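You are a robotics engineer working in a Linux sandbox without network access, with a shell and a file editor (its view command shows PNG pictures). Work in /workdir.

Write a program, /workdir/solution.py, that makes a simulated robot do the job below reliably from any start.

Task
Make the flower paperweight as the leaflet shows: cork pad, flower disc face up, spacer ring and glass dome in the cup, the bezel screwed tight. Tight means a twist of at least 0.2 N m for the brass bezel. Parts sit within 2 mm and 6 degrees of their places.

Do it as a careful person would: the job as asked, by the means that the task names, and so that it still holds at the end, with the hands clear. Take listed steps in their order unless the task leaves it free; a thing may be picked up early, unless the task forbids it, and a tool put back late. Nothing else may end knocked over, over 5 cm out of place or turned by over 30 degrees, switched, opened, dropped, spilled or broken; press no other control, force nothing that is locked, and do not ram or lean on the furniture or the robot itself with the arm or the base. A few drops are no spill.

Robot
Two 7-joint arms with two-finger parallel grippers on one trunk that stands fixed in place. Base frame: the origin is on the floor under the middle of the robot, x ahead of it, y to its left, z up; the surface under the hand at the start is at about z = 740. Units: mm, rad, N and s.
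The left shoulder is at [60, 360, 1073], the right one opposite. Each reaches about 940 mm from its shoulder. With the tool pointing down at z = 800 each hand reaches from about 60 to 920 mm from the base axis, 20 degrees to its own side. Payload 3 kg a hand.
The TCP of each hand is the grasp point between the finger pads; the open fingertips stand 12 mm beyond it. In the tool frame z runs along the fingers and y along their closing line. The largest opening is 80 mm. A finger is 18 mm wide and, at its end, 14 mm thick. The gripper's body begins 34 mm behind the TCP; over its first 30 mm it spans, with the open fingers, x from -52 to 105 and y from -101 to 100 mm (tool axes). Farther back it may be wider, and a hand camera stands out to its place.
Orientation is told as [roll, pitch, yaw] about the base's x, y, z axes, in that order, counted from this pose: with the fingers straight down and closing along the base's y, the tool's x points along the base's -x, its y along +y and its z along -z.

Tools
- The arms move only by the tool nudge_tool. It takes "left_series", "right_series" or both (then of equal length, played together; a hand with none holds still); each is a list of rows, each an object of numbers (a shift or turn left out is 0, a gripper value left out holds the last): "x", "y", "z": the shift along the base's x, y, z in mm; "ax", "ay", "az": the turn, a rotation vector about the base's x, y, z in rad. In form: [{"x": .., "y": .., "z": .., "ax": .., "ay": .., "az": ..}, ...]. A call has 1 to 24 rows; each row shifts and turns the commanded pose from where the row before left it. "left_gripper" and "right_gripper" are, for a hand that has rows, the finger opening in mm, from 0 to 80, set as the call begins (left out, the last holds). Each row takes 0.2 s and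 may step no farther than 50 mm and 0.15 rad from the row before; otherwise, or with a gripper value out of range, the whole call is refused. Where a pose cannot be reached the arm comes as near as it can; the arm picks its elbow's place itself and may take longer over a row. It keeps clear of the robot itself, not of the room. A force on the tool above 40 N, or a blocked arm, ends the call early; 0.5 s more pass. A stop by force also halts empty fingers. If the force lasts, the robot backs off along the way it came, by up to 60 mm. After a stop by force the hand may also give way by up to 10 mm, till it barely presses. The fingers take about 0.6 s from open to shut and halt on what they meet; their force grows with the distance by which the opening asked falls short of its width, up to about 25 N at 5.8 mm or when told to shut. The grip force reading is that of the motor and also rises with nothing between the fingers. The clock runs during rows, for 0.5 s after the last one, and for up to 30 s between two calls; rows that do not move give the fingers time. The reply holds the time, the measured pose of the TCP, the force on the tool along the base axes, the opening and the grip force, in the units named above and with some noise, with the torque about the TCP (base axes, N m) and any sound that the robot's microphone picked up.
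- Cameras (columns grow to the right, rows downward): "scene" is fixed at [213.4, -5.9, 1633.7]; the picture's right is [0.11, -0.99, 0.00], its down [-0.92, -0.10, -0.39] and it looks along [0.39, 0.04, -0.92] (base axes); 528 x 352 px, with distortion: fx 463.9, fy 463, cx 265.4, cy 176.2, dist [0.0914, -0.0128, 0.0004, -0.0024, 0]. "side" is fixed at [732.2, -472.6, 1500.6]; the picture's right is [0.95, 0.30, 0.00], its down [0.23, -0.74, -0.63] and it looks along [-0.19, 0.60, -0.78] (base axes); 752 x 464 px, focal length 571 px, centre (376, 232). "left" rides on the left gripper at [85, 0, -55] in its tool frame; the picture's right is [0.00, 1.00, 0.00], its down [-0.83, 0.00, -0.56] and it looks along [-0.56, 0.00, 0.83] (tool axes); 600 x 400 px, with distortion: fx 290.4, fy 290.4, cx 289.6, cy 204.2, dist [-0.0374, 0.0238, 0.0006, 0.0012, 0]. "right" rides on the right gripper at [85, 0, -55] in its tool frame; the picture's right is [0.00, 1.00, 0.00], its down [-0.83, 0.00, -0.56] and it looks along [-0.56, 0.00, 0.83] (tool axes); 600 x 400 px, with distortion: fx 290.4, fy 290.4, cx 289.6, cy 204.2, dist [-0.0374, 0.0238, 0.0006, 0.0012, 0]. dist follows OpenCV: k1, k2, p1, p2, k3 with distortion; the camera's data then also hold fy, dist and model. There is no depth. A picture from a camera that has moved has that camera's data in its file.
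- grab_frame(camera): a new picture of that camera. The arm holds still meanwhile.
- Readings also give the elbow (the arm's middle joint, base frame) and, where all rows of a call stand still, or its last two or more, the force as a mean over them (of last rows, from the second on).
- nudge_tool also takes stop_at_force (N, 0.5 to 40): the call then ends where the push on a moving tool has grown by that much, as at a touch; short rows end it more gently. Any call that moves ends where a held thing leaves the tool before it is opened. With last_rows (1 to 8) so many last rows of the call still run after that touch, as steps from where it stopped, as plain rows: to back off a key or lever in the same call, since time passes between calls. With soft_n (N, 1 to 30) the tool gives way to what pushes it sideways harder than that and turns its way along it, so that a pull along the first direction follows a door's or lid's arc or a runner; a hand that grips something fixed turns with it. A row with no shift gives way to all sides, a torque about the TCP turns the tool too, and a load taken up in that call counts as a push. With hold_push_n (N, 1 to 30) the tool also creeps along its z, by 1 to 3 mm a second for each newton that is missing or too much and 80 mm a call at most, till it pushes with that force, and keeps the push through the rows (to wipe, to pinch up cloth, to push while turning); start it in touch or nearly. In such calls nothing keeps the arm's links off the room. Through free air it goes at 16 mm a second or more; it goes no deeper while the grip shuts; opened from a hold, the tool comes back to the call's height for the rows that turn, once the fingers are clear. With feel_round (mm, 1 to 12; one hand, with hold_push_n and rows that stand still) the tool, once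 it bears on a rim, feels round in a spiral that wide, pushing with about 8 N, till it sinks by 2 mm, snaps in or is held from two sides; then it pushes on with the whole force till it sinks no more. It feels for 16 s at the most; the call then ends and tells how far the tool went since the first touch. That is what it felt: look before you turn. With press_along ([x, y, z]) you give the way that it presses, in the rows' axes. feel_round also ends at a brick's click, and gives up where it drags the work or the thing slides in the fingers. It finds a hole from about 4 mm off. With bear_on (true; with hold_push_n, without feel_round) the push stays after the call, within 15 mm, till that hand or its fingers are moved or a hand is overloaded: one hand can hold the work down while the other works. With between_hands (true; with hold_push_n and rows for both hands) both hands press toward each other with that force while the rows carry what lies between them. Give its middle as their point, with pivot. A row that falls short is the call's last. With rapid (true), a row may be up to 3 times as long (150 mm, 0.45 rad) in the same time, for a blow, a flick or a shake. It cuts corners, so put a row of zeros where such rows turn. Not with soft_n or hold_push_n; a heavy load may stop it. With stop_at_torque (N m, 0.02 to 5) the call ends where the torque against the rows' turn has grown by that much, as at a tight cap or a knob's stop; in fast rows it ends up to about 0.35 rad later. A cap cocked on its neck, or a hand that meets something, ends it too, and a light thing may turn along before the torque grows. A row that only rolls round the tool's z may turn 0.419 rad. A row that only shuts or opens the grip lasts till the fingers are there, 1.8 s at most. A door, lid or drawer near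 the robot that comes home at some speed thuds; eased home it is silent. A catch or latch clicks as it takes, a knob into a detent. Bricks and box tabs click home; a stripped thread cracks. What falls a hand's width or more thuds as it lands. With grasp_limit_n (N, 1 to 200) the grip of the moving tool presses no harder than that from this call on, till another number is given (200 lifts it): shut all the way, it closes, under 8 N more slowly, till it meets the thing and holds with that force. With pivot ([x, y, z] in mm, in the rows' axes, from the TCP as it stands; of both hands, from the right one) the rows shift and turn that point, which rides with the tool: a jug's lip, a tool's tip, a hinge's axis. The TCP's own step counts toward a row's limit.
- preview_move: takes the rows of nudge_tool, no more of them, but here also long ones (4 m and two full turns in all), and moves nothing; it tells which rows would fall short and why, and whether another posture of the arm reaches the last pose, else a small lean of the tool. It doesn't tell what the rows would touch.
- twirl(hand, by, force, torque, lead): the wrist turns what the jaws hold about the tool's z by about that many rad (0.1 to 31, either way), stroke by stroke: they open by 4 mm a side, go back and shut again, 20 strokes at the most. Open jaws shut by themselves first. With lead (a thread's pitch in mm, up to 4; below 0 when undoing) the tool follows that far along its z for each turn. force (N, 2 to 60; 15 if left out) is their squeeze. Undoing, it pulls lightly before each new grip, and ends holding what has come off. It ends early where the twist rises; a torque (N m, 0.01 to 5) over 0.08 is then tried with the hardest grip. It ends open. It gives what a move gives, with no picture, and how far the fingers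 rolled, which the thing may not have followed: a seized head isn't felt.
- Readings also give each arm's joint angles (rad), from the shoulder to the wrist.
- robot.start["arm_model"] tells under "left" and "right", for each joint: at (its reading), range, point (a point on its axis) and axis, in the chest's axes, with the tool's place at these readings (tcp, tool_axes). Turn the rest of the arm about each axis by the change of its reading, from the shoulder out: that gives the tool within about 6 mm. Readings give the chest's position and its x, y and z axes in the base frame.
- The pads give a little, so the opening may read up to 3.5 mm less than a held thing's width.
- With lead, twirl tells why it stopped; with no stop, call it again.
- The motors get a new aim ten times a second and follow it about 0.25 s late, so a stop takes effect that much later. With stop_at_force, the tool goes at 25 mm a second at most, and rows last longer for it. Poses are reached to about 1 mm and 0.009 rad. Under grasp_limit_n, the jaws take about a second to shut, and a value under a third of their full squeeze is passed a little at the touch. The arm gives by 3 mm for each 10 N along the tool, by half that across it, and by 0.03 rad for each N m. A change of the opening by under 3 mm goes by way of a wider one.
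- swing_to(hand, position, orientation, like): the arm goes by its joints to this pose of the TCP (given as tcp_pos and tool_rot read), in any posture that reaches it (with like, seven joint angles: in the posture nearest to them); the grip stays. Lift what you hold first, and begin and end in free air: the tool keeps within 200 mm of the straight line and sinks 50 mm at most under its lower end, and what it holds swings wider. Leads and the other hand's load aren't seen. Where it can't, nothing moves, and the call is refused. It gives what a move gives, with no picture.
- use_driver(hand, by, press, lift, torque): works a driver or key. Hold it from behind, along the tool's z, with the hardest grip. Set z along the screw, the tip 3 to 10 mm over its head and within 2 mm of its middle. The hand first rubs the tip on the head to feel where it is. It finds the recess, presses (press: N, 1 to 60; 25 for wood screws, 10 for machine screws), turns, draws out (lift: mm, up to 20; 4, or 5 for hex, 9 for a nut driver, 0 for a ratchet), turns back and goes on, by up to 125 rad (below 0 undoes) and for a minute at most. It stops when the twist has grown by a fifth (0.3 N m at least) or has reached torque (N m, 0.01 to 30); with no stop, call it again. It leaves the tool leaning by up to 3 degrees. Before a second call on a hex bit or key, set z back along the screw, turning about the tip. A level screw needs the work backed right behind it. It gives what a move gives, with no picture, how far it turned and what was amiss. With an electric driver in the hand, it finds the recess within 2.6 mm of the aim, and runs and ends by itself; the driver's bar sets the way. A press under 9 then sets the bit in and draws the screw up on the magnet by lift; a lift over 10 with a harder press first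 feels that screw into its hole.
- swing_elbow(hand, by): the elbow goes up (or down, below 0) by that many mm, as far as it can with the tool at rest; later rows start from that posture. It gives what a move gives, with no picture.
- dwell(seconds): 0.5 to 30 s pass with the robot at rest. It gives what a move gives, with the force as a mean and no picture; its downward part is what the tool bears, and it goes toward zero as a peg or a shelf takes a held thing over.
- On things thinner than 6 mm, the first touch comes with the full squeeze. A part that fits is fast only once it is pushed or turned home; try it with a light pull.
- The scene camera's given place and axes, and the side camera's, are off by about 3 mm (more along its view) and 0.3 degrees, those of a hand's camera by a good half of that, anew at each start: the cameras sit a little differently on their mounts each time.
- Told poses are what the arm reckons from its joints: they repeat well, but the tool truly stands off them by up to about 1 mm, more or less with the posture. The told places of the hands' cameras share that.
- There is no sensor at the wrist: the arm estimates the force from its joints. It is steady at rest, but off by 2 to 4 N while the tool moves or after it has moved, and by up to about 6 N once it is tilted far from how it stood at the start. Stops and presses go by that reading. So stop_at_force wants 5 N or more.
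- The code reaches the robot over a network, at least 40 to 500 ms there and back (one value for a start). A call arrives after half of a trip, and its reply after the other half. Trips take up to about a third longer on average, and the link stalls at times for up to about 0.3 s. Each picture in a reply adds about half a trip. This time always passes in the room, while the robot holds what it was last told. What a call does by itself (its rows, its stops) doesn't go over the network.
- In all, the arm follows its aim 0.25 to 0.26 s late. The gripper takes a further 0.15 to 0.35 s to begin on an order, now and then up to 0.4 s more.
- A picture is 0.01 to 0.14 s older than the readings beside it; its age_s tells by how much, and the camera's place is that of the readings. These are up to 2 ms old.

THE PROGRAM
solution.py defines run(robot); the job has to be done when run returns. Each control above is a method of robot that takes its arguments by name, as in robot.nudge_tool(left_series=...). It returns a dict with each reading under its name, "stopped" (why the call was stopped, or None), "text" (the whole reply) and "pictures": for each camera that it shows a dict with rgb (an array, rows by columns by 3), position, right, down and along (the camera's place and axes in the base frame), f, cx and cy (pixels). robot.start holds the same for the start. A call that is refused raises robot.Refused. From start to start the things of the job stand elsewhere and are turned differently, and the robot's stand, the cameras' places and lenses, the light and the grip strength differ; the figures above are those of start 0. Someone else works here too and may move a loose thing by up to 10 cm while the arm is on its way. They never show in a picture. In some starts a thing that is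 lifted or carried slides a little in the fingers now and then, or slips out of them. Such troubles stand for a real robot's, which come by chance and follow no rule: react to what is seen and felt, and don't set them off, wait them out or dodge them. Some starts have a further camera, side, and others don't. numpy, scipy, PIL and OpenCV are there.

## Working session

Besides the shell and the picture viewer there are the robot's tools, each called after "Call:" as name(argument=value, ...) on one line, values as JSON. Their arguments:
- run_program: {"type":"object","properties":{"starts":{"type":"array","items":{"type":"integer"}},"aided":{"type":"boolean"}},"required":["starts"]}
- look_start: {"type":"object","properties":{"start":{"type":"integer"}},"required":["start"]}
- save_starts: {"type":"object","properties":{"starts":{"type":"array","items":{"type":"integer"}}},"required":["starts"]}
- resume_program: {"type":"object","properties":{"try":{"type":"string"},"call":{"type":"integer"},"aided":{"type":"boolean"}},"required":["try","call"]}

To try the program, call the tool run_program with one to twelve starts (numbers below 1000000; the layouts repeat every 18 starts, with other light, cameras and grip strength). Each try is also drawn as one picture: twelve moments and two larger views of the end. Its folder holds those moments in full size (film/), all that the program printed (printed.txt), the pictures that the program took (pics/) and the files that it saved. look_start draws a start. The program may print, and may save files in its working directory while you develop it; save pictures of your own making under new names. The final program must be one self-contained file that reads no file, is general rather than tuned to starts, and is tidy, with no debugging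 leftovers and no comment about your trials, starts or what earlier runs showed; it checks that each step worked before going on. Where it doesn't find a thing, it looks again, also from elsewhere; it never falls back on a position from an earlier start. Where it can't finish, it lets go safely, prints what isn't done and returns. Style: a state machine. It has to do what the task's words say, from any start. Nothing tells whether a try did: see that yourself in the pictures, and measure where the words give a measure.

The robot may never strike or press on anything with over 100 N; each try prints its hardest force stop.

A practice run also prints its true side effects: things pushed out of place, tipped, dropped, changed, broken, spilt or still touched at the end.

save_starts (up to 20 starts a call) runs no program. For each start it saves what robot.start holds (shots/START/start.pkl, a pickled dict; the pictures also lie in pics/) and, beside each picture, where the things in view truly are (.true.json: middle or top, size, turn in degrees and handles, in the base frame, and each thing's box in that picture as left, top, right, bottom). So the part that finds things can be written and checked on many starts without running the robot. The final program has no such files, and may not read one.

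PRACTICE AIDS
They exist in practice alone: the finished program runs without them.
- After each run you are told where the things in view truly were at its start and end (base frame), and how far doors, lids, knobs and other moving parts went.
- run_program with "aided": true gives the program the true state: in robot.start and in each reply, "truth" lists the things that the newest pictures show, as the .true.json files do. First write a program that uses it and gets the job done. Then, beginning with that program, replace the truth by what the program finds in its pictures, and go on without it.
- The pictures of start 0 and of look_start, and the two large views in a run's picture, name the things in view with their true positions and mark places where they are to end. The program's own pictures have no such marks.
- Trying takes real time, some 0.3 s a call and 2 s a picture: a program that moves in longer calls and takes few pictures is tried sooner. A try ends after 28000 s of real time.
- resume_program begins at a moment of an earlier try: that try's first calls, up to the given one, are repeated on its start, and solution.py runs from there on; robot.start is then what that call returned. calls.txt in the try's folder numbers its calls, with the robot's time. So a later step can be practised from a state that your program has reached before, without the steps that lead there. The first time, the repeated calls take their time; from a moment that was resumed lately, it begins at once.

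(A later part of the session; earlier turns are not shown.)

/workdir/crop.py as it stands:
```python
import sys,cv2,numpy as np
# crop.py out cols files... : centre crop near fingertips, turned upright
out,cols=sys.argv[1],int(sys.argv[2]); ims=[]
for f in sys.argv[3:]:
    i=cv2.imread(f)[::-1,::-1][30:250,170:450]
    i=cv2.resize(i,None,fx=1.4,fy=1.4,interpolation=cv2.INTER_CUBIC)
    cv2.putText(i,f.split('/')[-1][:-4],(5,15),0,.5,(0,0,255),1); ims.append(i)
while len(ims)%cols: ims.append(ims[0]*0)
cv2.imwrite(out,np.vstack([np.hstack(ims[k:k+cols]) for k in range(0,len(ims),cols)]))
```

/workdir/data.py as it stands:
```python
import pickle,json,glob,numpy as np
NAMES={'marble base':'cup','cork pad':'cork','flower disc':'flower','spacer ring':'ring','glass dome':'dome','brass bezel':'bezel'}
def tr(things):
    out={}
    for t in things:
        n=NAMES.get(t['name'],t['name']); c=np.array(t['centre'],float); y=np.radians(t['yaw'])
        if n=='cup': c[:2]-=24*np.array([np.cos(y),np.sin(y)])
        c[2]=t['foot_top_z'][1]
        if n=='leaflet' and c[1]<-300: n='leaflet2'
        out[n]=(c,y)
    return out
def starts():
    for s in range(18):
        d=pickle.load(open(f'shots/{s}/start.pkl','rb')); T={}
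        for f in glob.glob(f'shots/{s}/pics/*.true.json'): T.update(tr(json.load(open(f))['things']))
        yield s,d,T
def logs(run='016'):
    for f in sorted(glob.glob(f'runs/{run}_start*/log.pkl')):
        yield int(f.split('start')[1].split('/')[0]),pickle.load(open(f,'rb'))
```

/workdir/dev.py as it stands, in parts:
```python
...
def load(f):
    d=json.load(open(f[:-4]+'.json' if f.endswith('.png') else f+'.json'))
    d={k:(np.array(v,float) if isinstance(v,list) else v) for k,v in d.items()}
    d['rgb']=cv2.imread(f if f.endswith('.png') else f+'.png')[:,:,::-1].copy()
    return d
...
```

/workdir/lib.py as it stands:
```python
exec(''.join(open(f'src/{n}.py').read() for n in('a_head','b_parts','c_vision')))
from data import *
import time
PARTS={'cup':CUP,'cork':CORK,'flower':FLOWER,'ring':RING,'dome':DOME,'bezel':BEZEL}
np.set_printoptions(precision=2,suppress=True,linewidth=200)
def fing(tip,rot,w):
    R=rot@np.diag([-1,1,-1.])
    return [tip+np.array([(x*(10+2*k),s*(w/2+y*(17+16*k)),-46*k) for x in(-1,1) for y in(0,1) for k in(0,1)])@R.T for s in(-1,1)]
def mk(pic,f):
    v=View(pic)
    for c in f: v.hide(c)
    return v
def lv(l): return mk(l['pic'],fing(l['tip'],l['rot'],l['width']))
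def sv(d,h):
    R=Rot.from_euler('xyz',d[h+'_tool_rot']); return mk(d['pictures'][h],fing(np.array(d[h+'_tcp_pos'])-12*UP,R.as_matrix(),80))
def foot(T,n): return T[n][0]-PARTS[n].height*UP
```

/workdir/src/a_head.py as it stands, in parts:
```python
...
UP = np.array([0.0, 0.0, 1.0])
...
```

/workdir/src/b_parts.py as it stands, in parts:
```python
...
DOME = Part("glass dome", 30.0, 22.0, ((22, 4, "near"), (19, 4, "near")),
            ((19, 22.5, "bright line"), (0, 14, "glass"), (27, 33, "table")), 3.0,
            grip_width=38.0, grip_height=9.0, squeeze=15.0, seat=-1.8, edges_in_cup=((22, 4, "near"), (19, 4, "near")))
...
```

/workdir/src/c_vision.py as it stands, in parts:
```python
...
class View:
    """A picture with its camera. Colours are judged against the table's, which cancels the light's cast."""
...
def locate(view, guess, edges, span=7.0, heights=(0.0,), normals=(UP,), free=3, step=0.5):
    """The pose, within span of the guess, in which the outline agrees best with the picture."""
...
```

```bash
        bench, part = self.bench, self.part
        stance = bench.plan_turning([hand for hand in self.hands if hand.calibrated], bench.cup, CUP, 0.0)
        if np.linalg.norm((self.hand.aim - bench.cup)[:2]) < 10:
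            stance = Stance(self.hand, self.hand.yaw, self.hand.lean, 0.0)
        if stance is None:
            return self.fail("no hand reaches the cup")
        self.hover(bench.cup, stance, opening=64.0)
        hand, view = self.hand, self.hand.look()
        if part.disc:
            self.see_cup(view, span=4.0)
        seat = bench.cup + part.seat * UP
        if part in (CORK, FLOWER):
            hand.move(at_height(seat, HOVER), opening=0.0)
            top = seat[2] + part.height
            felt = hand.feel(top + 4, top - 4)
            hand.rise(HOVER)
            hand.grip(64.0)
            above = -np.inf if felt is None else felt - top
        else:
            pose = recognise(view, replace(part, edges=part.edges_in_cup), seat, 3.0, 1.5)
            above = -np.inf if pose is None else pose.place[2] - seat[2] + part.radius * pose.tilt
            if pose is not None and np.linalg.norm((pose.place - seat)[:2]) > 1.6:
                above = np.inf
        print("   above seat", round(above, 2))  #DBG
        if abs(above) < 1.2:
            return self.accept(view, above)
        lying = recognise(view, part, bench.cup, 16.0, 3.0)
        if above > 0 or lying:
            bench.poses[part] = lying or Pose(bench.cup.copy(), UP, 0.0)
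            return State.SWEEP_IN
        self.unchecked = False
        return State.SURVEY

    def accept(self, view, above):
        bench, part = self.bench, self.part
        if part is FLOWER:
            seat = bench.cup + part.seat * UP
            if not has_colours(view, part, seat):
                return self.fail("the flower disc lies face down in the cup")
            print("   leaf off", round(np.degrees(min(bench.flower_turns(leaf_turn(view, seat)), key=abs)), 1))  #DBG
        if part is BEZEL:
            bench.lid = part.seat + part.height + above
        bench.placed.append(part)
        bench.poses.pop(part, None)
        self.unchecked = False
        return self.resume()

    def sweep_in(self):
        """Push a part that is caught on the rim to the middle, with fingers that close just over the rim."""
        bench, part, hand = self.bench, self.part, self.hand
        offset = at_height(bench.poses.pop(part).place - bench.cup, 0.0)
        across = np.arctan2(offset[1], offset[0]) + np.pi / 2
        for wanted, start in ((across, bench.cup + offset / 2), (across + np.pi / 2, bench.cup)):
            askew = abs(wrap(2 * (YAWS - wanted))) / 2
            stance = cheapest(best_yaw(hand, lean, bench.effort(hand, bench.cup, lean, 80.0, CUP) + 8 * askew) for lean in LEANS)
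            if stance is None:
                return self.fail("no hand reaches the cup")
            self.hover(start, stance, opening=80.0)
            if not hand.lower(bench.cup[2] + 3, gently=False):
                hand.settle(start + 0.6 * UP, (1.0, 1.0, 0.3))
                hand.move(bench.cup + 0.6 * UP, step=3.0)
                hand.grip(2 * part.radius, grasp_limit_n=5.0)
            self.let_go(80.0)
        return State.CHECK

    def stroke(self, push, way=-1.0, parts=3):
        """Press on the bezel and turn it once through; returns the twists that were met, or None if it isn't there."""
        bench = self.bench
        stance = bench.plan_turning([hand for hand in self.hands if hand.calibrated], bench.cup + bench.lid * UP, CUP, STROKE)
        if stance is None:
            raise Stopped("no hand can turn the bezel")
        if np.linalg.norm((self.hand.aim - bench.cup)[:2]) > 5 or self.hand.aim[2] > HOVER - 5:
            self.stance = stance
            self.hover(bench.cup, replace(stance, yaw=stance.yaw - way * STROKE / 2), opening=64.0)
            if not self.look_twice(self.see_cup):
                return None
            self.hand.move(at_height(bench.cup, HOVER), opening=RIM_OPENING)
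            if self.hand.lower(bench.cup[2] + bench.lid + 5, gently=False):
                self.hand.rise(HOVER)
                return None
        else:
            self.hand.move(self.hand.aim, self.stance.yaw - way * STROKE / 2)
            rim = bench.cup[2]
            self.see_cup(self.hand.look(), span=2.5)
            bench.cup[2] = rim
        hand, top = self.hand, bench.cup + bench.lid * UP
        hand.settle(top + 2.5 * UP, (0.5, 0.5, 1.0))
        rest = hand.force
        felt = hand.feel(top[2] + 3, top[2] - 4)
        if felt is None:
            hand.rise(HOVER)
            return None
        bench.lid = felt - bench.cup[2]
        for _ in range(2 if push < TIGHT_PUSH else 3):
            hand.press(push, rest)
        twists = []
        for _ in range(parts):
            hand.press(push, rest, way * STROKE / parts)
            twists.append(-way * hand.twist)
        print("   lid", round(bench.lid, 2), "twists", np.round(twists, 2), hand.force - rest, "base", round(np.degrees(bench.turn), 1))  #DBG
        hand.send(hand.rows_to(at_height(bench.cup, felt + 5), step=5.0))
        return twists

    def screw(self):
        """One stroke with a light push, till the bezel is down on the dome's flange."""
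        if self.stroke(RUN_PUSH) is None:
            return State.SURVEY
        self.lids.append(self.bench.lid)
        stalled = len(self.lids) > 4 and self.lids[-5] - self.lids[-1] < 0.5
        return State.TIGHTEN if stalled or self.bench.lid < SCREWED_DOWN + 0.5 else State.SCREW

    def undo(self):
        """The bezel has stopped short of its seat: turn it back, so that the thread can take anew."""
        for _ in range(3):
            if self.stroke(TIGHT_PUSH, way=1.0) is None:
                return State.SURVEY
        self.lids.clear()
        return State.SCREW

    def tighten(self):
        """One stroke with a hard push; the fingers have to meet the full twist all through it."""
        twists = self.stroke(TIGHT_PUSH, parts=8)
        if twists is None:
            return State.SURVEY
        if self.bench.lid > SCREWED_DOWN + 1.2:
            return State.UNDO if len(self.lids) > 4 else State.SCREW
        print(f"Twist on the bezel: {np.mean(twists):.2f} N m.")
        return State.DONE if np.mean(twists) > TIGHT else State.TIGHTEN

    def recover(self):
        """After a stop: see whether the part is still held, get clear, and look again."""
        hand = self.hand
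        hand.send([hand.STILL] * 3)
        if self.holding and not -4.0 < hand.width - self.part.grip_width < 7.0:
            self.holding = False
            self.unchecked = np.linalg.norm((hand.point - self.bench.cup)[:2]) < 60
            hand.grip(opening_for(self.part))
        hand.rise(HOVER)
        return self.resume() if self.holding or self.unchecked else State.SURVEY


def run(robot):
    Job(robot).run()
E
python - <<'E'
import re
s=open('/workdir/src/a_head.py').read()
s=s.replace('from dataclasses import dataclass\n','from collections import Counter\nfrom dataclasses import dataclass, replace\nfrom enum import Enum, auto\n')
open('/workdir/src/a_head.py','w').write(s)
s=open('/workdir/src/f_job.py').read()
s=s.replace('''    """The value tells how often the state may be entered for one part."""

''','')
open('/workdir/src/f_job.py','w').write(s)
s=open('/workdir/src/b_parts.py').read()
s=s.replace('''    disc: bool = False
''','''    disc: bool = False
    edges_in_cup: tuple = ()  # the circles that still show there
''')
s=s.replace('''seat=-4.8, disc=True)''','''seat=-4.8, disc=True,
            edges_in_cup=((22, 3, "far"), (18.9, 3, "near"), (18.9, 0, "far")))''')
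s=s.replace('''squeeze=15.0, seat=-1.8)''','''squeeze=15.0, seat=-1.8, edges_in_cup=((22, 4, "near"), (19, 4, "near")))''')
s=s.replace('''squeeze=200.0, seat=-2.6)''','''squeeze=200.0, seat=-2.6,
             edges_in_cup=((20.2, 11, "near"), (28.5, 11, "sides")))''')
open('/workdir/src/b_parts.py','w').write(s)
s=open('/workdir/src/c_vision.py').read()
s=s.replace('''def base_turn(views, cup):''','''def base_turn(views, cup, near=None):''').replace('''    turns = np.radians(np.arange(0, 360, 0.5))
''','''    turns = np.radians(np.arange(0, 360, 0.5)) if near is None else near + np.radians(np.arange(-40, 40, 0.25))
''')
open('/workdir/src/c_vision.py','w').write(s)
s=open('/workdir/src/e_bench.py').read()
s=s.replace('''    def cup_model(self):''','''    def take_stock(self, views, loose, needed, sure):
        """Find everything anew in these views; false if the leaflet, the cup or the needed part is missing."""
        self.leaflet = leaflet_foot(views) or self.leaflet
        if self.leaflet is None:
            return False
        allowed = CHART @ self.leaflet[0] < self.leaflet[1] - 15
        self.bare = bare_table(views) & allowed
        cup, score = search(views, self.cup_model(), [TABLE + RIM_TOP], allowed)
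        print("   cup", cup and np.round(cup.place), round(score, 3), "leaflet", self.leaflet[1])  #DBG
        if score < 0.6 * sure:
            return False
        self.cup, self.turn = cup.place, base_turn(views, cup.place)
        self.poses.clear()
        for part in loose:
            feet = [REST_TOP if part.disc else 0.0]
            if part is needed:
                feet = [0.0, REST_TOP, MARBLE_TOP, RIM_TOP]
            pose, score = search(views, part, TABLE + np.array(feet), allowed)
            print("  ", part.name, pose and np.round(pose.place), round(score, 3))  #DBG
            if score > (sure if part is needed else 0.08):
                self.note(part, pose, views)
        return needed in self.poses or needed not in loose

    def note(self, part, pose, views):
        self.poses[part] = pose
        self.rails.pop(part, None)
        if views and part.disc and abs(pose.place[2] - TABLE - REST_TOP) < 4 and pose.tilt < 0.1:
            self.rails[part] = rest_turn(views, pose.place)
        if views and part is FLOWER:
            self.leaf = leaf_turn(min(views, key=lambda view: np.linalg.norm(view.pos - pose.place)), pose.place)

    def cup_model(self):''')
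open('/workdir/src/e_bench.py','w').write(s)
E
cat > build.sh <<'E'
#!/bin/sh
cd /workdir
if [ "$1" = final ]; then cat src/a_head.py src/b_parts.py src/c_vision.py src/d_hand.py src/e_bench.py src/f_job.py | grep -v '#DBG' > solution.py
else cat src/a_head.py src/b_parts.py src/c_vision.py src/d_hand.py src/e_bench.py src/f_job.py > solution.py; fi
python -c "import solution"
E
chmod +x build.sh; ./build.sh; cat > t9.py <<'E'
from solution import *
from data import *
import time,types,io,contextlib
from lib import fing
def sv(d,h):
    R=Rot.from_euler('xyz',d[h+'_tool_rot']); v=View(d['pictures'][h])
    for c in fing(np.array(d[h+'_tcp_pos'])-12*UP,R.as_matrix(),80): v.hide(c)
    return v
P={'cork':CORK,'flower':FLOWER,'ring':RING,'dome':DOME,'bezel':BEZEL}
for s,d,T in starts():
    r=types.SimpleNamespace(start=d); J=Job(r); b=J.bench; t0=time.time()
    with contextlib.redirect_stdout(io.StringIO()): b.take_stock([sv(d,'left'),sv(d,'right')],[],None,.05)
    b.cup,b.turn=T['cup']; b.leaf=T['flower'][1]+LEAF
    for n,p in P.items():
        b.poses[p]=Pose(T[n][0]-p.height*UP,UP,1)
        if p.disc: b.rails[p]=T[n][1]+np.pi/2
    out=f'{s:2} '
    for n,p in P.items():
        st=b.plan_pick(J.hands,p)
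        if st is None: out+='| NONE'; continue
        h=st.hand; h.yaw,h.lean,h.aim=st.yaw,st.lean,b.poses[p].place; del b.poses[p]; pl=b.plan_place(h,p)
        out+=f'| {h.side[0]} {st.lean:.2f} {np.degrees(st.yaw):4.0f}>{np.degrees(pl.yaw) if pl else np.nan:4.0f} {st.cost:4.1f}'
        if not pl: out+=str(b.plan_spot(J.hands,h,p)[0])
        b.placed.append(p)
    st=b.plan_turning(J.hands,b.cup+9*UP,CUP,STROKE); print(out,'|',st.hand.side[0],st.lean,round(np.degrees(st.yaw)),round(time.time()-t0,1))
E
python t9.py
```

```text
 0 | l 0.00  -18> -18  0.0| l 0.00  -20> -46  1.3| l 0.00  -18> -18  0.0| r 0.00   15>  15  0.0| l 0.00  -50> -50  0.0 | l 0.0 -35 0.7
 1 | r 0.00  -20> -20  0.3| r 0.00  158>  84  1.0| l 0.00  -20> -20  1.2| r 0.00   28>  28  0.0| r 0.00   12>  12  0.0 | r 0.0 25 0.8
 2 | l 0.00    5>   5  0.2| r 0.00    5> 101  0.6| l 0.00    5>   5  0.5| r 0.00   20>  20  0.0| r 0.00   28>  28  0.0 | l 0.0 -32 0.8
 3 | l 0.00   -2>  -2  0.1| l 0.00   -2> -52  0.2| l 0.00   -2>  -2  0.1| r 0.00   15>  15  0.0| l 0.00  -38> -38  0.0 | r 0.0 32 0.7
 4 | l 0.10    0> -20  3.7| r 0.10    7>  63  5.8| l 0.18    0> -22  5.8| r 0.10    7>  20  3.6| r 0.10   12>  20  3.6 | l 0.1 -28 0.8
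 5 | l 0.00  -30> -30  0.1| l 0.00  -22> -88  1.5| l 0.00  -18> -18  0.5| r 0.00   10>  10  0.1| r 0.00   12>  12  0.0 | l 0.0 -32 0.9
 6 | l 0.00  -12> -12  0.0| l 0.00 -185> -29  1.2| l 0.00  -12> -12  0.0| l 0.00    0>   0  0.1| l 0.00  -45> -45  1.7 | l 0.0 -35 0.8
 7 | l 0.00    0>   0  0.1| r 0.00   -5> 116  1.2| l 0.00    0>   0  0.1| r 0.00   22>  22  0.0| r 0.00   12>  12  0.0 | l 0.0 -35 0.7
 8 | l 0.00   12>  12  0.2| l 0.00   15> -38  0.3| l 0.00   15>  15  0.2| l 0.18  -28> -28  5.8| l 0.00  -32> -32  0.0 | l 0.0 -20 0.7
 9 | l 0.00    2>   2  0.1| l 0.00    2> -42  0.2| l 0.00    2>   2  0.1| r 0.00    7>   7  0.1| l 0.00  -48> -48  0.0 | l 0.0 -30 1.0
10 | l 0.18   15> -22  5.1| l 0.18   15>  -4  5.4| l 0.18   15> -22  5.1| r 0.18   35>  30  5.0| r 0.18   18>  22  5.0 | r 0.18 28 1.0
11 | l 0.26   15> -32  7.5| r 0.10   15> -53  4.4| l 0.26   15> -32  7.5| r 0.00   30>  30  0.7| r 0.00   38>  38  0.0 | r 0.0 20 0.8
12 | r 0.00   20>  20  0.1| r 0.00   20>  82  0.6| r 0.00   18>  18  1.3| r 0.00   28>  28  0.0| r 0.00   25>  25  0.0 | r 0.0 10 0.8
13 | r 0.00   28>  28  0.1| l 0.00   28>-128  0.8| l 0.00   28>  28  0.3| r 0.00   20>  20  0.0| r 0.00    7>   7  0.0 | r 0.0 30 0.8
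14 | l 0.26   18> -30  7.5| r 0.00   18>  29  0.3| l 0.34    7> -30  9.8| r 0.00   10>  10  0.0| r 0.00   22>  22  0.0 | r 0.0 22 0.7
15 | l 0.18   -7> -38  5.6| r 0.00   -7>  23  0.7| l 0.18   -7> -38  5.6| r 0.00   25>  25  0.0| r 0.00   40>  40  0.0 | r 0.0 18 0.9
16 | l 0.00   -5>  -5  0.1| l 0.00   -5>-168  0.8| l 0.10   -5>  -5  3.4| r 0.26   18>  30  8.0| l 0.00   10>  10  0.2 | l 0.0 -22 0.6
17 | l 0.00   18>  18  0.2| l 0.00   18> -16  0.3| l 0.00   15>  15  0.2| r 0.00   20>  20  0.0| r 0.00   25>  25  0.0 | r 0.0 40 0.6
```

Call:
run_program(starts=[0])

```text
start 0: the program ran to its end; ended at 1227 s after 733 calls; force stops 0; side effects: none; picture: runs/017_start0/film.png
truly, at the start (base frame, mm): marble base middle [630.0, -59.0, 757.0], turned -133.0 degrees; cork pad middle [607.0, 180.0, 754.0], turned -107.0 degrees; flower disc middle [535.0, 202.0, 753.0], turned -107.0 degrees; spacer ring middle [679.0, 157.0, 753.0], turned -107.0 degrees; glass dome middle [672.0, -184.0, 755.0], turned -8.0 degrees; brass bezel middle [529.0, -207.0, 746.0], turned -144.0 degrees; letter t block middle [630.0, -320.0, 752.0], turned -93.0 degrees; letter n block middle [560.0, -385.0, 752.0], turned -92.0 degrees; disc rest middle [607.0, 180.0, 746.0], turned -107.0 degrees; letter h block middle [635.0, -385.0, 752.0], turned -86.0 degrees; fern block middle [706.0, -355.0, 752.0], turned -88.0 degrees; leaflet middle [844.0, 10.0, 873.0], turned -90.0 degrees; type chase middle [650.0, -530.0, 747.0], turned -90.0 degrees
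truly, at the end (base frame, mm): marble base middle [669.0, -87.0, 757.0], turned -137.0 degrees; cork pad middle [687.0, -71.0, 765.0], turned -111.0 degrees; flower disc middle [688.0, -70.0, 769.0], turned -137.0 degrees; spacer ring middle [687.0, -71.0, 772.0], turned -111.0 degrees; glass dome middle [687.0, -70.0, 788.0], turned -5.0 degrees; brass bezel middle [687.0, -70.0, 775.0], turned -151.0 degrees; letter n block middle [560.0, -385.0, 752.0], turned -92.0 degrees; letter h block middle [635.0, -385.0, 752.0], turned -86.0 degrees; type chase middle [650.0, -530.0, 747.0], turned -90.0 degrees; letter t block middle [630.0, -320.0, 752.0], turned -93.0 degrees; fern block middle [706.0, -355.0, 752.0], turned -88.0 degrees; disc rest middle [607.0, 180.0, 746.0], turned -107.0 degrees; daisy block middle [706.0, -695.0, 752.0], turned -88.0 degrees; leaflet middle [847.0, -530.0, 873.0], turned -90.0 degrees
 773.9] 0.0
   settle 1 [-0.39  0.14  0.21] [ 0.001  0.002 -0.   ]
   felt [687.17 -73.01 782.58] [-0.5 -0.1  1.2]
   lid 9.29 twists [-0.09 -0.07 -0.09] [-4.1 -1.2 30. ] base -133.5
   again [-1.   1.2 -0.6] [ 0.006  0.002 -0.004]
   see cup 0.77 [688.1 -73.2 773.9] 0.0
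   settle 0 [0.35 0.24 0.11] [-0.004  0.     0.006]
   felt [688.5  -72.55 782.8 ] [-2.   0.2 -0.3]
   lid 9.5 twists [-0.16 -0.02  0.04] [-4.4  0.8 29.8] base -133.5
SCREW None right
   see cup 0.85 [688.2 -73.4 773.7] 0.0
   settle 0 [0.17 0.16 0.4 ] [ 0.    -0.003  0.005]
   felt [688.44 -73.41 783.1 ] [-1.9 -0.6 -1. ]
   lid 9.8 twists [0.03 0.11 0.07] [-3.4 -2.1 15.9] base -136.0
SCREW None right
   see cup 0.75 [688.4 -73.6 773.4] 0.0
   settle 0 [ 0.46 -0.15  0.4 ] [ 0.001 -0.001 -0.001]
SURVEY None right
   cup [686. -72. 775.] 0.135 leaflet 750.0
SCREW None right
   see cup 0.84 [688.5 -73.4 773. ] 0.0
   settle 0 [ 0.45 -0.3   0.93] [0.001 0.001 0.004]
   felt [688.77 -73.7  782.58] [-1.8  0.7 -0.8]
   lid 9.62 twists [0.11 0.07 0.06] [-3.9 -1.2 16.1] base -136.0
SCREW None right
   see cup 0.87 [688.3 -73.3 773.2] 0.0
   settle 1 [-0.15  0.09 -0.1 ] [ 0.001 -0.001  0.004]
   felt [688.2  -73.2  782.19] [-0.8  0.8 -0.8]
   lid 9.23 twists [0.01 0.01 0.07] [ 3.2 -3.7 14.8] base -136.0
SCREW None right
   see cup 0.87 [688.6 -73.1 773. ] 0.0
   settle 1 [ 0.04 -0.38 -0.  ] [-0.002 -0.002  0.001]
   felt [688.61 -73.44 781.98] [-0.7 -0.5 -2.4]
   lid 9.02 twists [0.05 0.25 0.16] [ 6.9 -1.8 12.9] base -136.0
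SCREW None right
   see cup 0.85 [688.2 -73.2 773.4] 0.0
   settle 1 [ 0.08 -0.05  0.21] [ 0.004 -0.001  0.006]
   felt [688.29 -73.37 781.99] [ 0.5  0.1 -0.4]
   lid 9.03 twists [0.07 0.21 0.24] [ 2.4 -8.  14.2] base -135.8
SCREW None right
   see cup 0.92 [687.5 -72.8 773.2] 0.0
   settle 0 [ 0.07  0.23 -0.4 ] [0.006 0.002 0.005]
   felt [687.69 -72.67 781.99] [ 0.2 -0.4  0.1]
   lid 9.03 twists [0.17 0.31 0.19] [ 5.2 -5.4 13.3] base -136.2
SCREW None right
   see cup 0.88 [687.1 -72.5 773.3] 0.0
   settle 2 [ 0.41 -0.01  0.49] [-0.001  0.001  0.001]
   felt [687.57 -71.93 781.98] [-1.5 -0.2 -0.2]
   lid 9.02 twists [0.21 0.27 0.27] [-1.  -1.3 15.1] base -136.5
TIGHTEN None right
   see cup 0.85 [686.5 -72.5 773.5] 0.0
   settle 1 [-0.22  0.2   0.2 ] [-0.001  0.002  0.004]
   felt [686.36 -72.22 781.98] [-0.8 -0.6  0.4]
   lid 9.02 twists [0.3  0.41 0.3  0.41 0.57 0.28 0.41 0.38] [ 3.5 -5.3 32.4] base -136.8
Not finished, as the step UNDO keeps failing: the bezel is not tight.
```

```bash
cd /workdir && grep -n "" runs/017_start0/printed.txt | sed -n 1,175p | cut -d: -f2- | cut -c1-120
```

```text
SURVEY cork pad left
   cup [645. -42. 775.] 0.157 leaflet 750.0
   cork pad [606. 179. 752.] 0.422
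   flower disc [535. 201. 752.] 0.509
   spacer ring [677. 156. 752.] 0.26
   glass dome [ 671. -184.  740.] 0.466
   brass bezel [ 528. -209.  740.] 0.201
CHOOSE cork pad left
CALIBRATE cork pad left
   see cup 0.38 [650.3 -45.5 772.1] 0.0
   see cup 0.39 [646.6 -48.5 773.7] 0.0
SURVEY cork pad left
   cup [686. -75. 775.] 0.16 leaflet 748.0
   cork pad [605. 179. 752.] 0.397
   flower disc [535. 201. 752.] 0.488
   spacer ring [677. 156. 752.] 0.271
   glass dome [ 670. -185.  740.] 0.395
   brass bezel [ 527. -209.  740.] 0.228
CHOOSE cork pad left
CALIBRATE cork pad left
   again [-1.2  0.9 -0.6] [-0.005  0.     0.   ]
   see cup 0.99 [686.9 -77.1 774.8] 0.0
   see cup 1.0 [686.4 -75.9 775. ] 0.0
   mount [ 1.1200e+00  4.3000e-01 -8.0000e-02  6.8754e+02 -7.6080e+01]
   felt [687.39 -76.87 776.18] [-0.4 -1.   1.2]
CHOOSE cork pad right
CALIBRATE cork pad right
   see cup 0.99 [688.3 -73.7 772.9] 0.0
   see cup 1.0 [687.9 -76.4 772.9] 0.0
   mount [-1.9900e+00  2.5000e-01  2.4600e+00  6.8615e+02 -7.4740e+01]
   felt [685.84 -75.03 776.18] [-0.8 -0.2 -0.2]
CHOOSE cork pad left
PICK cork pad left
   see cork pad 0.85 [605.3 179.2 752.8] 0.0
   stance -0.31 0.0 0.3 497
   felt [605.06 178.84 741.4 ] [-1.5 -0.8 -0.5]
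   settle 0 [ 0.11 -0.33  0.2 ] [0.003 0.003 0.   ]
   grip 42.9
PLACE cork pad left
   see cork pad 0.97 [685.6 -75.2 814.5] 0.0
   see cup 0.84 [685.6 -74.5 776.6] 0.0
   offset [0.24 0.52 2.38] base -133.8 leaf 58.4
   settle 0 [-0.22 -0.15  0.32] [0.003 0.003 0.   ]
   felt [685.96 -74.46 776.5 ] [-2.3 -0.4 -0.2]
   above expected -0.1
CHECK cork pad left
   see cup 0.99 [685.9 -74.6 776.1] 0.0
   felt [686.05 -74.96 769.3 ] [-1.7  0.1 -0.3]
   above seat -0.03
CHOOSE flower disc left
PICK flower disc left
   again [-1.8 -0.7 -1.2] [-0.002  0.003 -0.003]
   see flower disc 0.89 [534.  201.  751.8] 0.0
CHOOSE flower disc right
PICK flower disc right
   again [ 0.8 -0.4  1.5] [ 0.005 -0.002  0.   ]
   see flower disc 0.97 [533.2 201.5 753.7] 0.0
   stance -0.04 0.0 0.9 423
   felt [533.38 199.85 741.4 ] [-1.   0.1  0.8]
   settle 1 [-0.64 -0.09  0.1 ] [ 0.002  0.002 -0.003]
   grip 42.9
PLACE flower disc left
   again [-0.7 -1.9  0.5] [ 0.002 -0.003 -0.003]
   see flower disc 0.97 [686.4 -75.3 817.4] 0.0
   see cup 0.99 [685.8 -74.5 776.2] 0.0
   offset [-0.22  1.22 -0.47] base -133.8 leaf -125.7
   settle 4 [0.17 0.11 0.57] [0.002 0.003 0.003]
   felt [685.85 -72.76 776.5 ] [-1.3  0.4 -0.8]
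   above expected 0.27
CHECK flower disc left
   see cup 0.99 [685.7 -74.4 776.4] 0.0
   felt [685.95 -73.59 772.1 ] [-0.5  0.5  0.6]
   above seat 0.46
   leaf off -0.0
CHOOSE spacer ring left
PICK spacer ring left
   again [-0.6  1.3 -0.6] [ 0.003  0.001 -0.002]
   see spacer ring 0.85 [676.9 157.  753.2] 0.0
   stance -0.31 0.0 0.2 570
   felt [677.68 156.91 741.2 ] [-0.1 -0.4  0.7]
   settle 0 [ 0.42 -0.51  0.2 ] [0.001 0.002 0.003]
   grip 42.9
PLACE spacer ring left
   see spacer ring 0.97 [686.2 -75.8 816.8] 0.0
   see cup 0.96 [685.8 -74.6 776.8] 0.0
   offset [0.32 0.26 0.05] base -133.8 leaf -133.7
   settle 1 [-0.1  -0.16 -0.16] [0.001 0.002 0.003]
   above expected None
PLACE spacer ring left
   see spacer ring 0.97 [686.4 -76.  817.1] 3.5
   see cup 0.97 [685.8 -74.7 776.8] 0.0
   offset [ 0.02  0.42 -0.51] base -133.8 leaf -133.7
   settle 1 [ 0.09  0.24 -0.32] [0.001 0.002 0.003]
   felt [686.48 -74.69 776.4 ] [-0.7  0.3 -0.8]
   above expected -0.42
CHECK spacer ring left
   see cup 1.0 [686.  -74.7 776.4] 0.0
   see spacer ring 0.85 [685.9 -75.2 772. ] 0.0
   above seat 0.43
CHOOSE glass dome left
PICK glass dome left
   again [-0.1 -1.7 -0.5] [-0.002  0.004  0.003]
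   see glass dome 0.93 [ 671.5 -184.9  741.1] 0.0
   stance -0.35 0.0 0.2 560
   felt [ 672.51 -184.54  741.2 ] [-0.2  0.3  0.8]
   settle 0 [0.64 0.14 0.4 ] [-0.004 -0.001  0.   ]
   grip 36.9
PLACE glass dome right
Stopped in PLACE: stopped in row 4 (right hand): the held thing left the tool; the commanded pose is now the measured on
RECOVER glass dome right
SURVEY glass dome right
   cup [687. -76. 775.] 0.127 leaflet 750.0
   glass dome [ 672. -191.  740.] 0.504
   brass bezel [ 529. -209.  740.] 0.258
CHOOSE glass dome right
PICK glass dome right
   again [0.8 1.4 0.4] [ 0.    -0.005  0.002]
   see glass dome 0.98 [ 671.8 -190.6  741.3] 0.0
   stance -0.26 0.0 0.2 558
   felt [ 671.91 -191.07  741.3 ] [ 0.2  0.  -0.9]
   settle 0 [-0.04 -0.33  0.  ] [ 0.003 -0.001 -0.   ]
   grip 36.9
PLACE glass dome right
   see glass dome 0.65 [687.2 -76.9 803.1] 0.0
   see cup 0.71 [687.4 -76.1 776. ] 0.0
   offset [1.000e-02 1.150e+00 1.381e+01] base -133.7 leaf -133.7
   settle 0 [ 0.14 -0.23 -0.22] [ 0.003 -0.001 -0.   ]
   above expected None
PLACE glass dome right
   see glass dome 0.63 [687.2 -77.3 803.2] 0.0
   see cup 0.71 [687.3 -76.1 775.8] 0.0
   offset [ 0.12  1.16 14.05] base -133.5 leaf -133.7
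   settle 4 [ 0.21  0.57 -0.54] [ 0.003 -0.001 -0.   ]
   above expected None
PLACE glass dome right
   see glass dome 0.71 [687.5 -77.4 800.2] 0.0
   see cup 0.68 [687.6 -75.9 775.9] 0.0
   offset [-0.17  0.89 16.23] base -133.7 leaf -133.7
   settle 4 [ 0.32  0.52 -0.13] [ 0.003 -0.001 -0.   ]
   above expected None
PLACE glass dome right
   see glass dome 0.68 [688.  -77.4 800.8] 0.0
   see cup 0.69 [687.5 -76.  775.9] 0.0
   offset [-0.22  1.01 16.31] base -133.5 leaf -133.7
   settle 3 [ 0.27 -0.21  0.07] [ 0.003 -0.001 -0.   ]
   above expected None
PLACE glass dome right
   see glass dome 0.73 [689.2 -77.9 798.1] 0.0
   see cup 0.69 [687.5 -76.  776. ] 0.0
   offset [-1.17  1.06 18.85] base -133.7 leaf -133.7
   settle 1 [0.01 0.27 0.46] [ 0.005 -0.001 -0.   ]
   felt [686.51 -74.87 793.1 ] [ 0.6  0.7 -0.6]
   above expected 0.06
CHECK glass dome right
   see glass dome 0.85 [687.7 -75.7 775.2] 0.0
   above seat 0.98
CHOOSE brass bezel right
PICK brass bezel right
   see brass bezel 1.0 [ 528.8 -208.6  740.9] 0.0
   stance 0.31 0.0 0.0 420
   felt [ 529.17 -209.47  741.3 ] [-0.4  0.7 -1.9]
   settle 1 [ 0.34  0.21 -0.3 ] [ 0.002  0.003 -0.001]
   grip 58.5
PLACE brass bezel right
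   see brass bezel 0.93 [686.7 -77.4 815.7] 0.0
   see cup 0.79 [687.1 -75.9 776.3] 0.0
   offset [0.53 0.55 0.9 ] base -133.5 leaf -133.7
   again [-0.4 -1.5 -0.4] [ 0.002  0.001 -0.001]
   settle 4 [ 0.17  0.75 -0.3 ] [ 0.002  0.001 -0.001]
   felt [688.19 -74.98 775.  ] [-0.8 -0.4 -2.8]
   above expected 0.4
CHECK brass bezel right
   see brass bezel 0.82 [687.3 -76.6 774.7] 0.0
   above seat 1.03
SCREW None right
```

```bash
cd /workdir && sed -n '176,$p' runs/017_start0/printed.txt | grep -E "lid|^[A-Z]|see cup" | cut -c1-110 | head -50; ls runs/017_start0/pics | grep png | tr '\n' ' '; sed -n '60,200p' runs/017_start0/calls.txt | grep -n -B1 -A1 -i "stop" | head -20
```

```text
   see cup 0.85 [688.  -76.4 775.3] 0.0
   lid 9.58 twists [-0.04 -0.04 -0.01] [-1.5 -0.4 16. ] base -133.5
SCREW None right
   see cup 0.87 [687.9 -76.5 775.6] 0.0
   lid 9.19 twists [ 0.05  0.06 -0.07] [-4.   0.8 13.2] base -133.5
SCREW None right
   see cup 0.77 [688.2 -76.6 775.5] 0.0
   lid 9.1 twists [-0.08  0.11 -0.06] [-0.8 -2.9 14.5] base -133.7
SCREW None right
   see cup 0.76 [688.2 -76.5 775.5] 0.0
SURVEY None right
SCREW None right
   see cup 0.81 [688.7 -76.3 775.1] 0.0
SURVEY None right
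SCREW None right
   see cup 0.9 [688.8 -76.  774.6] 0.0
   lid 9.47 twists [-0.03  0.12 -0.01] [-1.  -1.2 15.2] base -133.5
SCREW None right
   see cup 0.8 [688.3 -76.3 774.7] 0.0
   lid 8.97 twists [-0.11  0.11  0.04] [-2.2  0.1 14.5] base -133.8
SCREW None right
   see cup 0.8 [688.4 -76.1 774.7] 0.0
SURVEY None right
SCREW None right
   see cup 0.85 [689.  -76.  774.4] 0.0
   lid 8.85 twists [0.04 0.08 0.11] [-0.2 -0.3 14.9] base -133.5
TIGHTEN None right
   see cup 0.83 [688.9 -76.  774.4] 0.0
   lid 8.55 twists [ 0.01  0.07 -0.02 -0.04  0.09  0.08  0.09  0.04] [-0.9 -0.7 34.5] base -133.5
UNDO None right
   see cup 0.8 [689.7 -75.7 774.4] 0.0
   lid 8.46 twists [-0.17 -0.08 -0.17] [-4.8 -1.7 31.2] base -133.2
   see cup 0.88 [690.1 -75.5 774.7] 0.0
   lid 8.64 twists [-0.2  -0.12  0.01] [-5.5 -1.  29.9] base -133.0
   see cup 0.84 [690.4 -75.5 774.9] 0.0
   lid 8.95 twists [-0.1  -0.   -0.03] [-3.7  0.2 30.1] base -133.2
SCREW None right
   see cup 0.78 [690.6 -75.5 775. ] 0.0
   lid 9.26 twists [0.06 0.08 0.21] [-0.8 -1.5 13.8] base -133.7
SCREW None right
   see cup 0.76 [690.6 -75.6 774.5] 0.0
SURVEY None right
SCREW None right
   see cup 0.82 [691.  -74.9 773.3] 0.0
   lid 9.88 twists [-0.01  0.    0.16] [-2.2 -1.9 12.8] base -134.2
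SCREW None right
   see cup 0.74 [690.5 -75.5 773.4] 0.0
   lid 9.29 twists [ 0.08 -0.04  0.22] [-1.  -4.4 16.3] base -134.2
SCREW None right
   see cup 0.76 [691.  -75.4 773.4] 0.0
000_left.png 000_right.png 000_scene.png 000_side.png 002_right.png 004_left.png 007_left.png 009_right.png 013_left.png 015_left.png 019_left.png 022_right.png 024_left.png 026_right.png 031_right.png 034_right.png 044_left.png 047_left.png 056_left.png 069_left.png 080_left.png 093_right.png 098_left.png 112_left.png 126_left.png 137_left.png 148_left.png 157_left.png 167_left.png 172_right.png 185_right.png 187_left.png 189_left.png 191_right.png 196_right.png 207_right.png 214_right.png 227_right.png 240_right.png 252_right.png 263_right.png 265_right.png 277_right.png 292_right.png 294_right.png 309_right.png 323_right.png 336_right.png 342_right.png 344_left.png 346_left.png 348_right.png 352_right.png 362_right.png 364_left.png 366_left.png 368_right.png 372_right.png 386_right.png 399_right.png 405_right.png 408_left.png 410_left.png 413_right.png 417_right.png 431_right.png 452_right.png 464_right.png 478_right.png 490_right.png 502_right.png 508_right.png 510_left.png 512_left.png 514_right.png 517_right.png 531_right.png 542_right.png 554_right.png 565_right.png 578_right.png 591_right.png 603_right.png 616_right.png 634_right.png 646_right.png 661_right.png 673_right.png 684_right.png 690_right.png 692_left.png 694_left.png 696_right.png 699_right.png 712_right.png 725_right.png 737_right.png 749_right.png 761_right.png 774_right.png 
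```

```bash
cd /workdir && grep -rh -o "[^.]*as much as was asked[^|]\{0,200\}" runs/*/printed.txt | head -2; python crop.py pics/g.png 4 runs/017_start0/pics/{207,252,263,292}_right.png; ls -la --time-style=full-iso runs/017_start0 | awk '{print $7,$9}'
```

```text
8 stopped in row 15 (left hand): the force on the tool changed by as much as was asked; the commanded pose now lies on the row's line, as far along as the tool got
0]]', "stopped in row 15 (left hand): the force on the tool changed by as much as was asked; the commanded pose now lies on the row's line, as far along as the tool got"]
 
11:15:42.989579456 .
10:51:15.821645345 ..
00:00:00.000000000 calls.txt
11:15:42.841579463 film
00:00:00.000000000 film.png
11:14:30.709467999 pics
11:15:08.949580985 printed.txt
10:51:15.825645345 solution.py
```

View /workdir/pics/g.png

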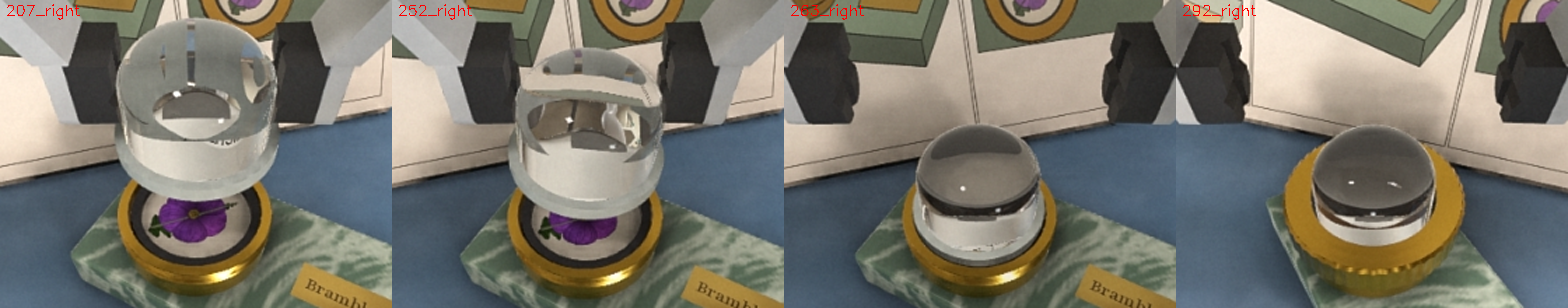

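```bash
cd /workdir && cat > t8.py <<'E'
from lib import *
from dev import load
def V(f): return View(load(f))
M={'old':DOME.edges,'3':((22,4,'near'),(19,4,'near'),(22,0,'near')),'3s':((22,4,'near'),(19,4,'near'),(22,0,'near'),(19,10,'sides')),'2':((19,4,'near'),(22,0,'near')),'3b':((22,3.8,'near'),(19,4,'near'),(21.8,0.2,'near'))}
del M['3s']
c=np.array([688.,-75,808])
for f in (207,214,227,240,252,263):
    v=V(f'runs/017_start0/pics/{f}_right.png'); cc=c if f<260 else c-34*UP
    print(f,*[f'|{k} {q.share:.2f} {np.round(q.place-cc,1)}' for k,e in M.items() for q in[locate(v,cc,e,span=6,heights=np.arange(-12,6.1,1.5))]])
for s,log in logs():
    l=log[8]; T=tr(l['truth'].values()); v=lv(l); f=foot(T,'dome')
    print(s,*[f'|{k} {q.share:.2f} {np.round(q.place-f,1)}' for k,e in M.items() for q in[locate(v,f,e,span=8,heights=np.arange(-6,6.1,1.5))]])
E
python t8.py
```

```text
207 |old 0.65 [-2. -2. -6.] |3 0.86 [-2.2 -1.9 -1.8] |2 0.95 [-2.1 -2.  -2. ] |3b 0.75 [-2.9 -1.8 -1.2]
214 |old 0.63 [-2.  -2.5 -6. ] |3 0.85 [-2.2 -2.4 -1.7] |2 0.95 [-2.1 -2.4 -1.9] |3b 0.70 [-2.9 -2.2 -1.1]
227 |old 0.70 [-1.7 -2.5 -8.9] |3 0.84 [-1.8 -2.4 -4.8] |2 0.90 [-1.7 -2.5 -5. ] |3b 0.70 [-2.5 -2.3 -4.2]
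240 |old 0.68 [-1.2 -2.5 -8.3] |3 0.84 [-1.3 -2.5 -4.2] |2 0.89 [-1.2 -2.5 -4.5] |3b 0.67 [-2.  -2.3 -3.6]
252 |old 0.65 [  0.3  -2.8 -15.3] |3 0.71 [ -0.4  -2.9 -10.5] |2 0.79 [ -0.5  -2.8 -10.4] |3b 0.54 [-1.9 -2.3 -8.5]
263 |old 0.57 [ 1.  -2.8 -9.6] |3 0.69 [-1.3 -0.8 -0.2] |2 0.62 [-3.8 -0.3  3.7] |3b 0.83 [-1.3 -0.9 -0.2]
1 |old 0.95 [ 0.8 -2.8 -0.6] |3 0.84 [ 1.1 -2.8 -1.1] |2 0.77 [ 1.7 -2.5 -2.3] |3b 0.80 [ 1.  -2.8 -0.9]
11 |old 0.91 [-3.4  1.1  4.8] |3 0.89 [-3.2  1.1  4.4] |2 0.91 [-2.9  0.9  3.8] |3b 0.85 [-3.6  1.1  5. ]
12 |old 1.00 [-0.7 -2.5  4.2] |3 0.96 [-0.4 -2.4  3.7] |2 0.93 [-0.2 -2.3  3.2] |3b 0.95 [-0.7 -2.5  4.1]
4 |old 0.88 [-0.6 -0.5  1.5] |3 0.93 [-0.3 -0.5  1.1] |2 1.00 [-0.1 -0.5  0.5] |3b 0.86 [-0.9 -0.6  1.9]
7 |old 0.99 [ 0.3 -0.   2.1] |3 0.88 [0.5 0.  1.8] |2 0.80 [1.  0.2 0.8] |3b 0.85 [0.4 0.  1.8]
9 |old 0.98 [-0.7  0.8 -1.7] |3 0.91 [-0.3  0.9 -2.4] |2 0.88 [ 0.2  1.  -3.4] |3b 0.90 [-0.6  0.8 -2. ]
```

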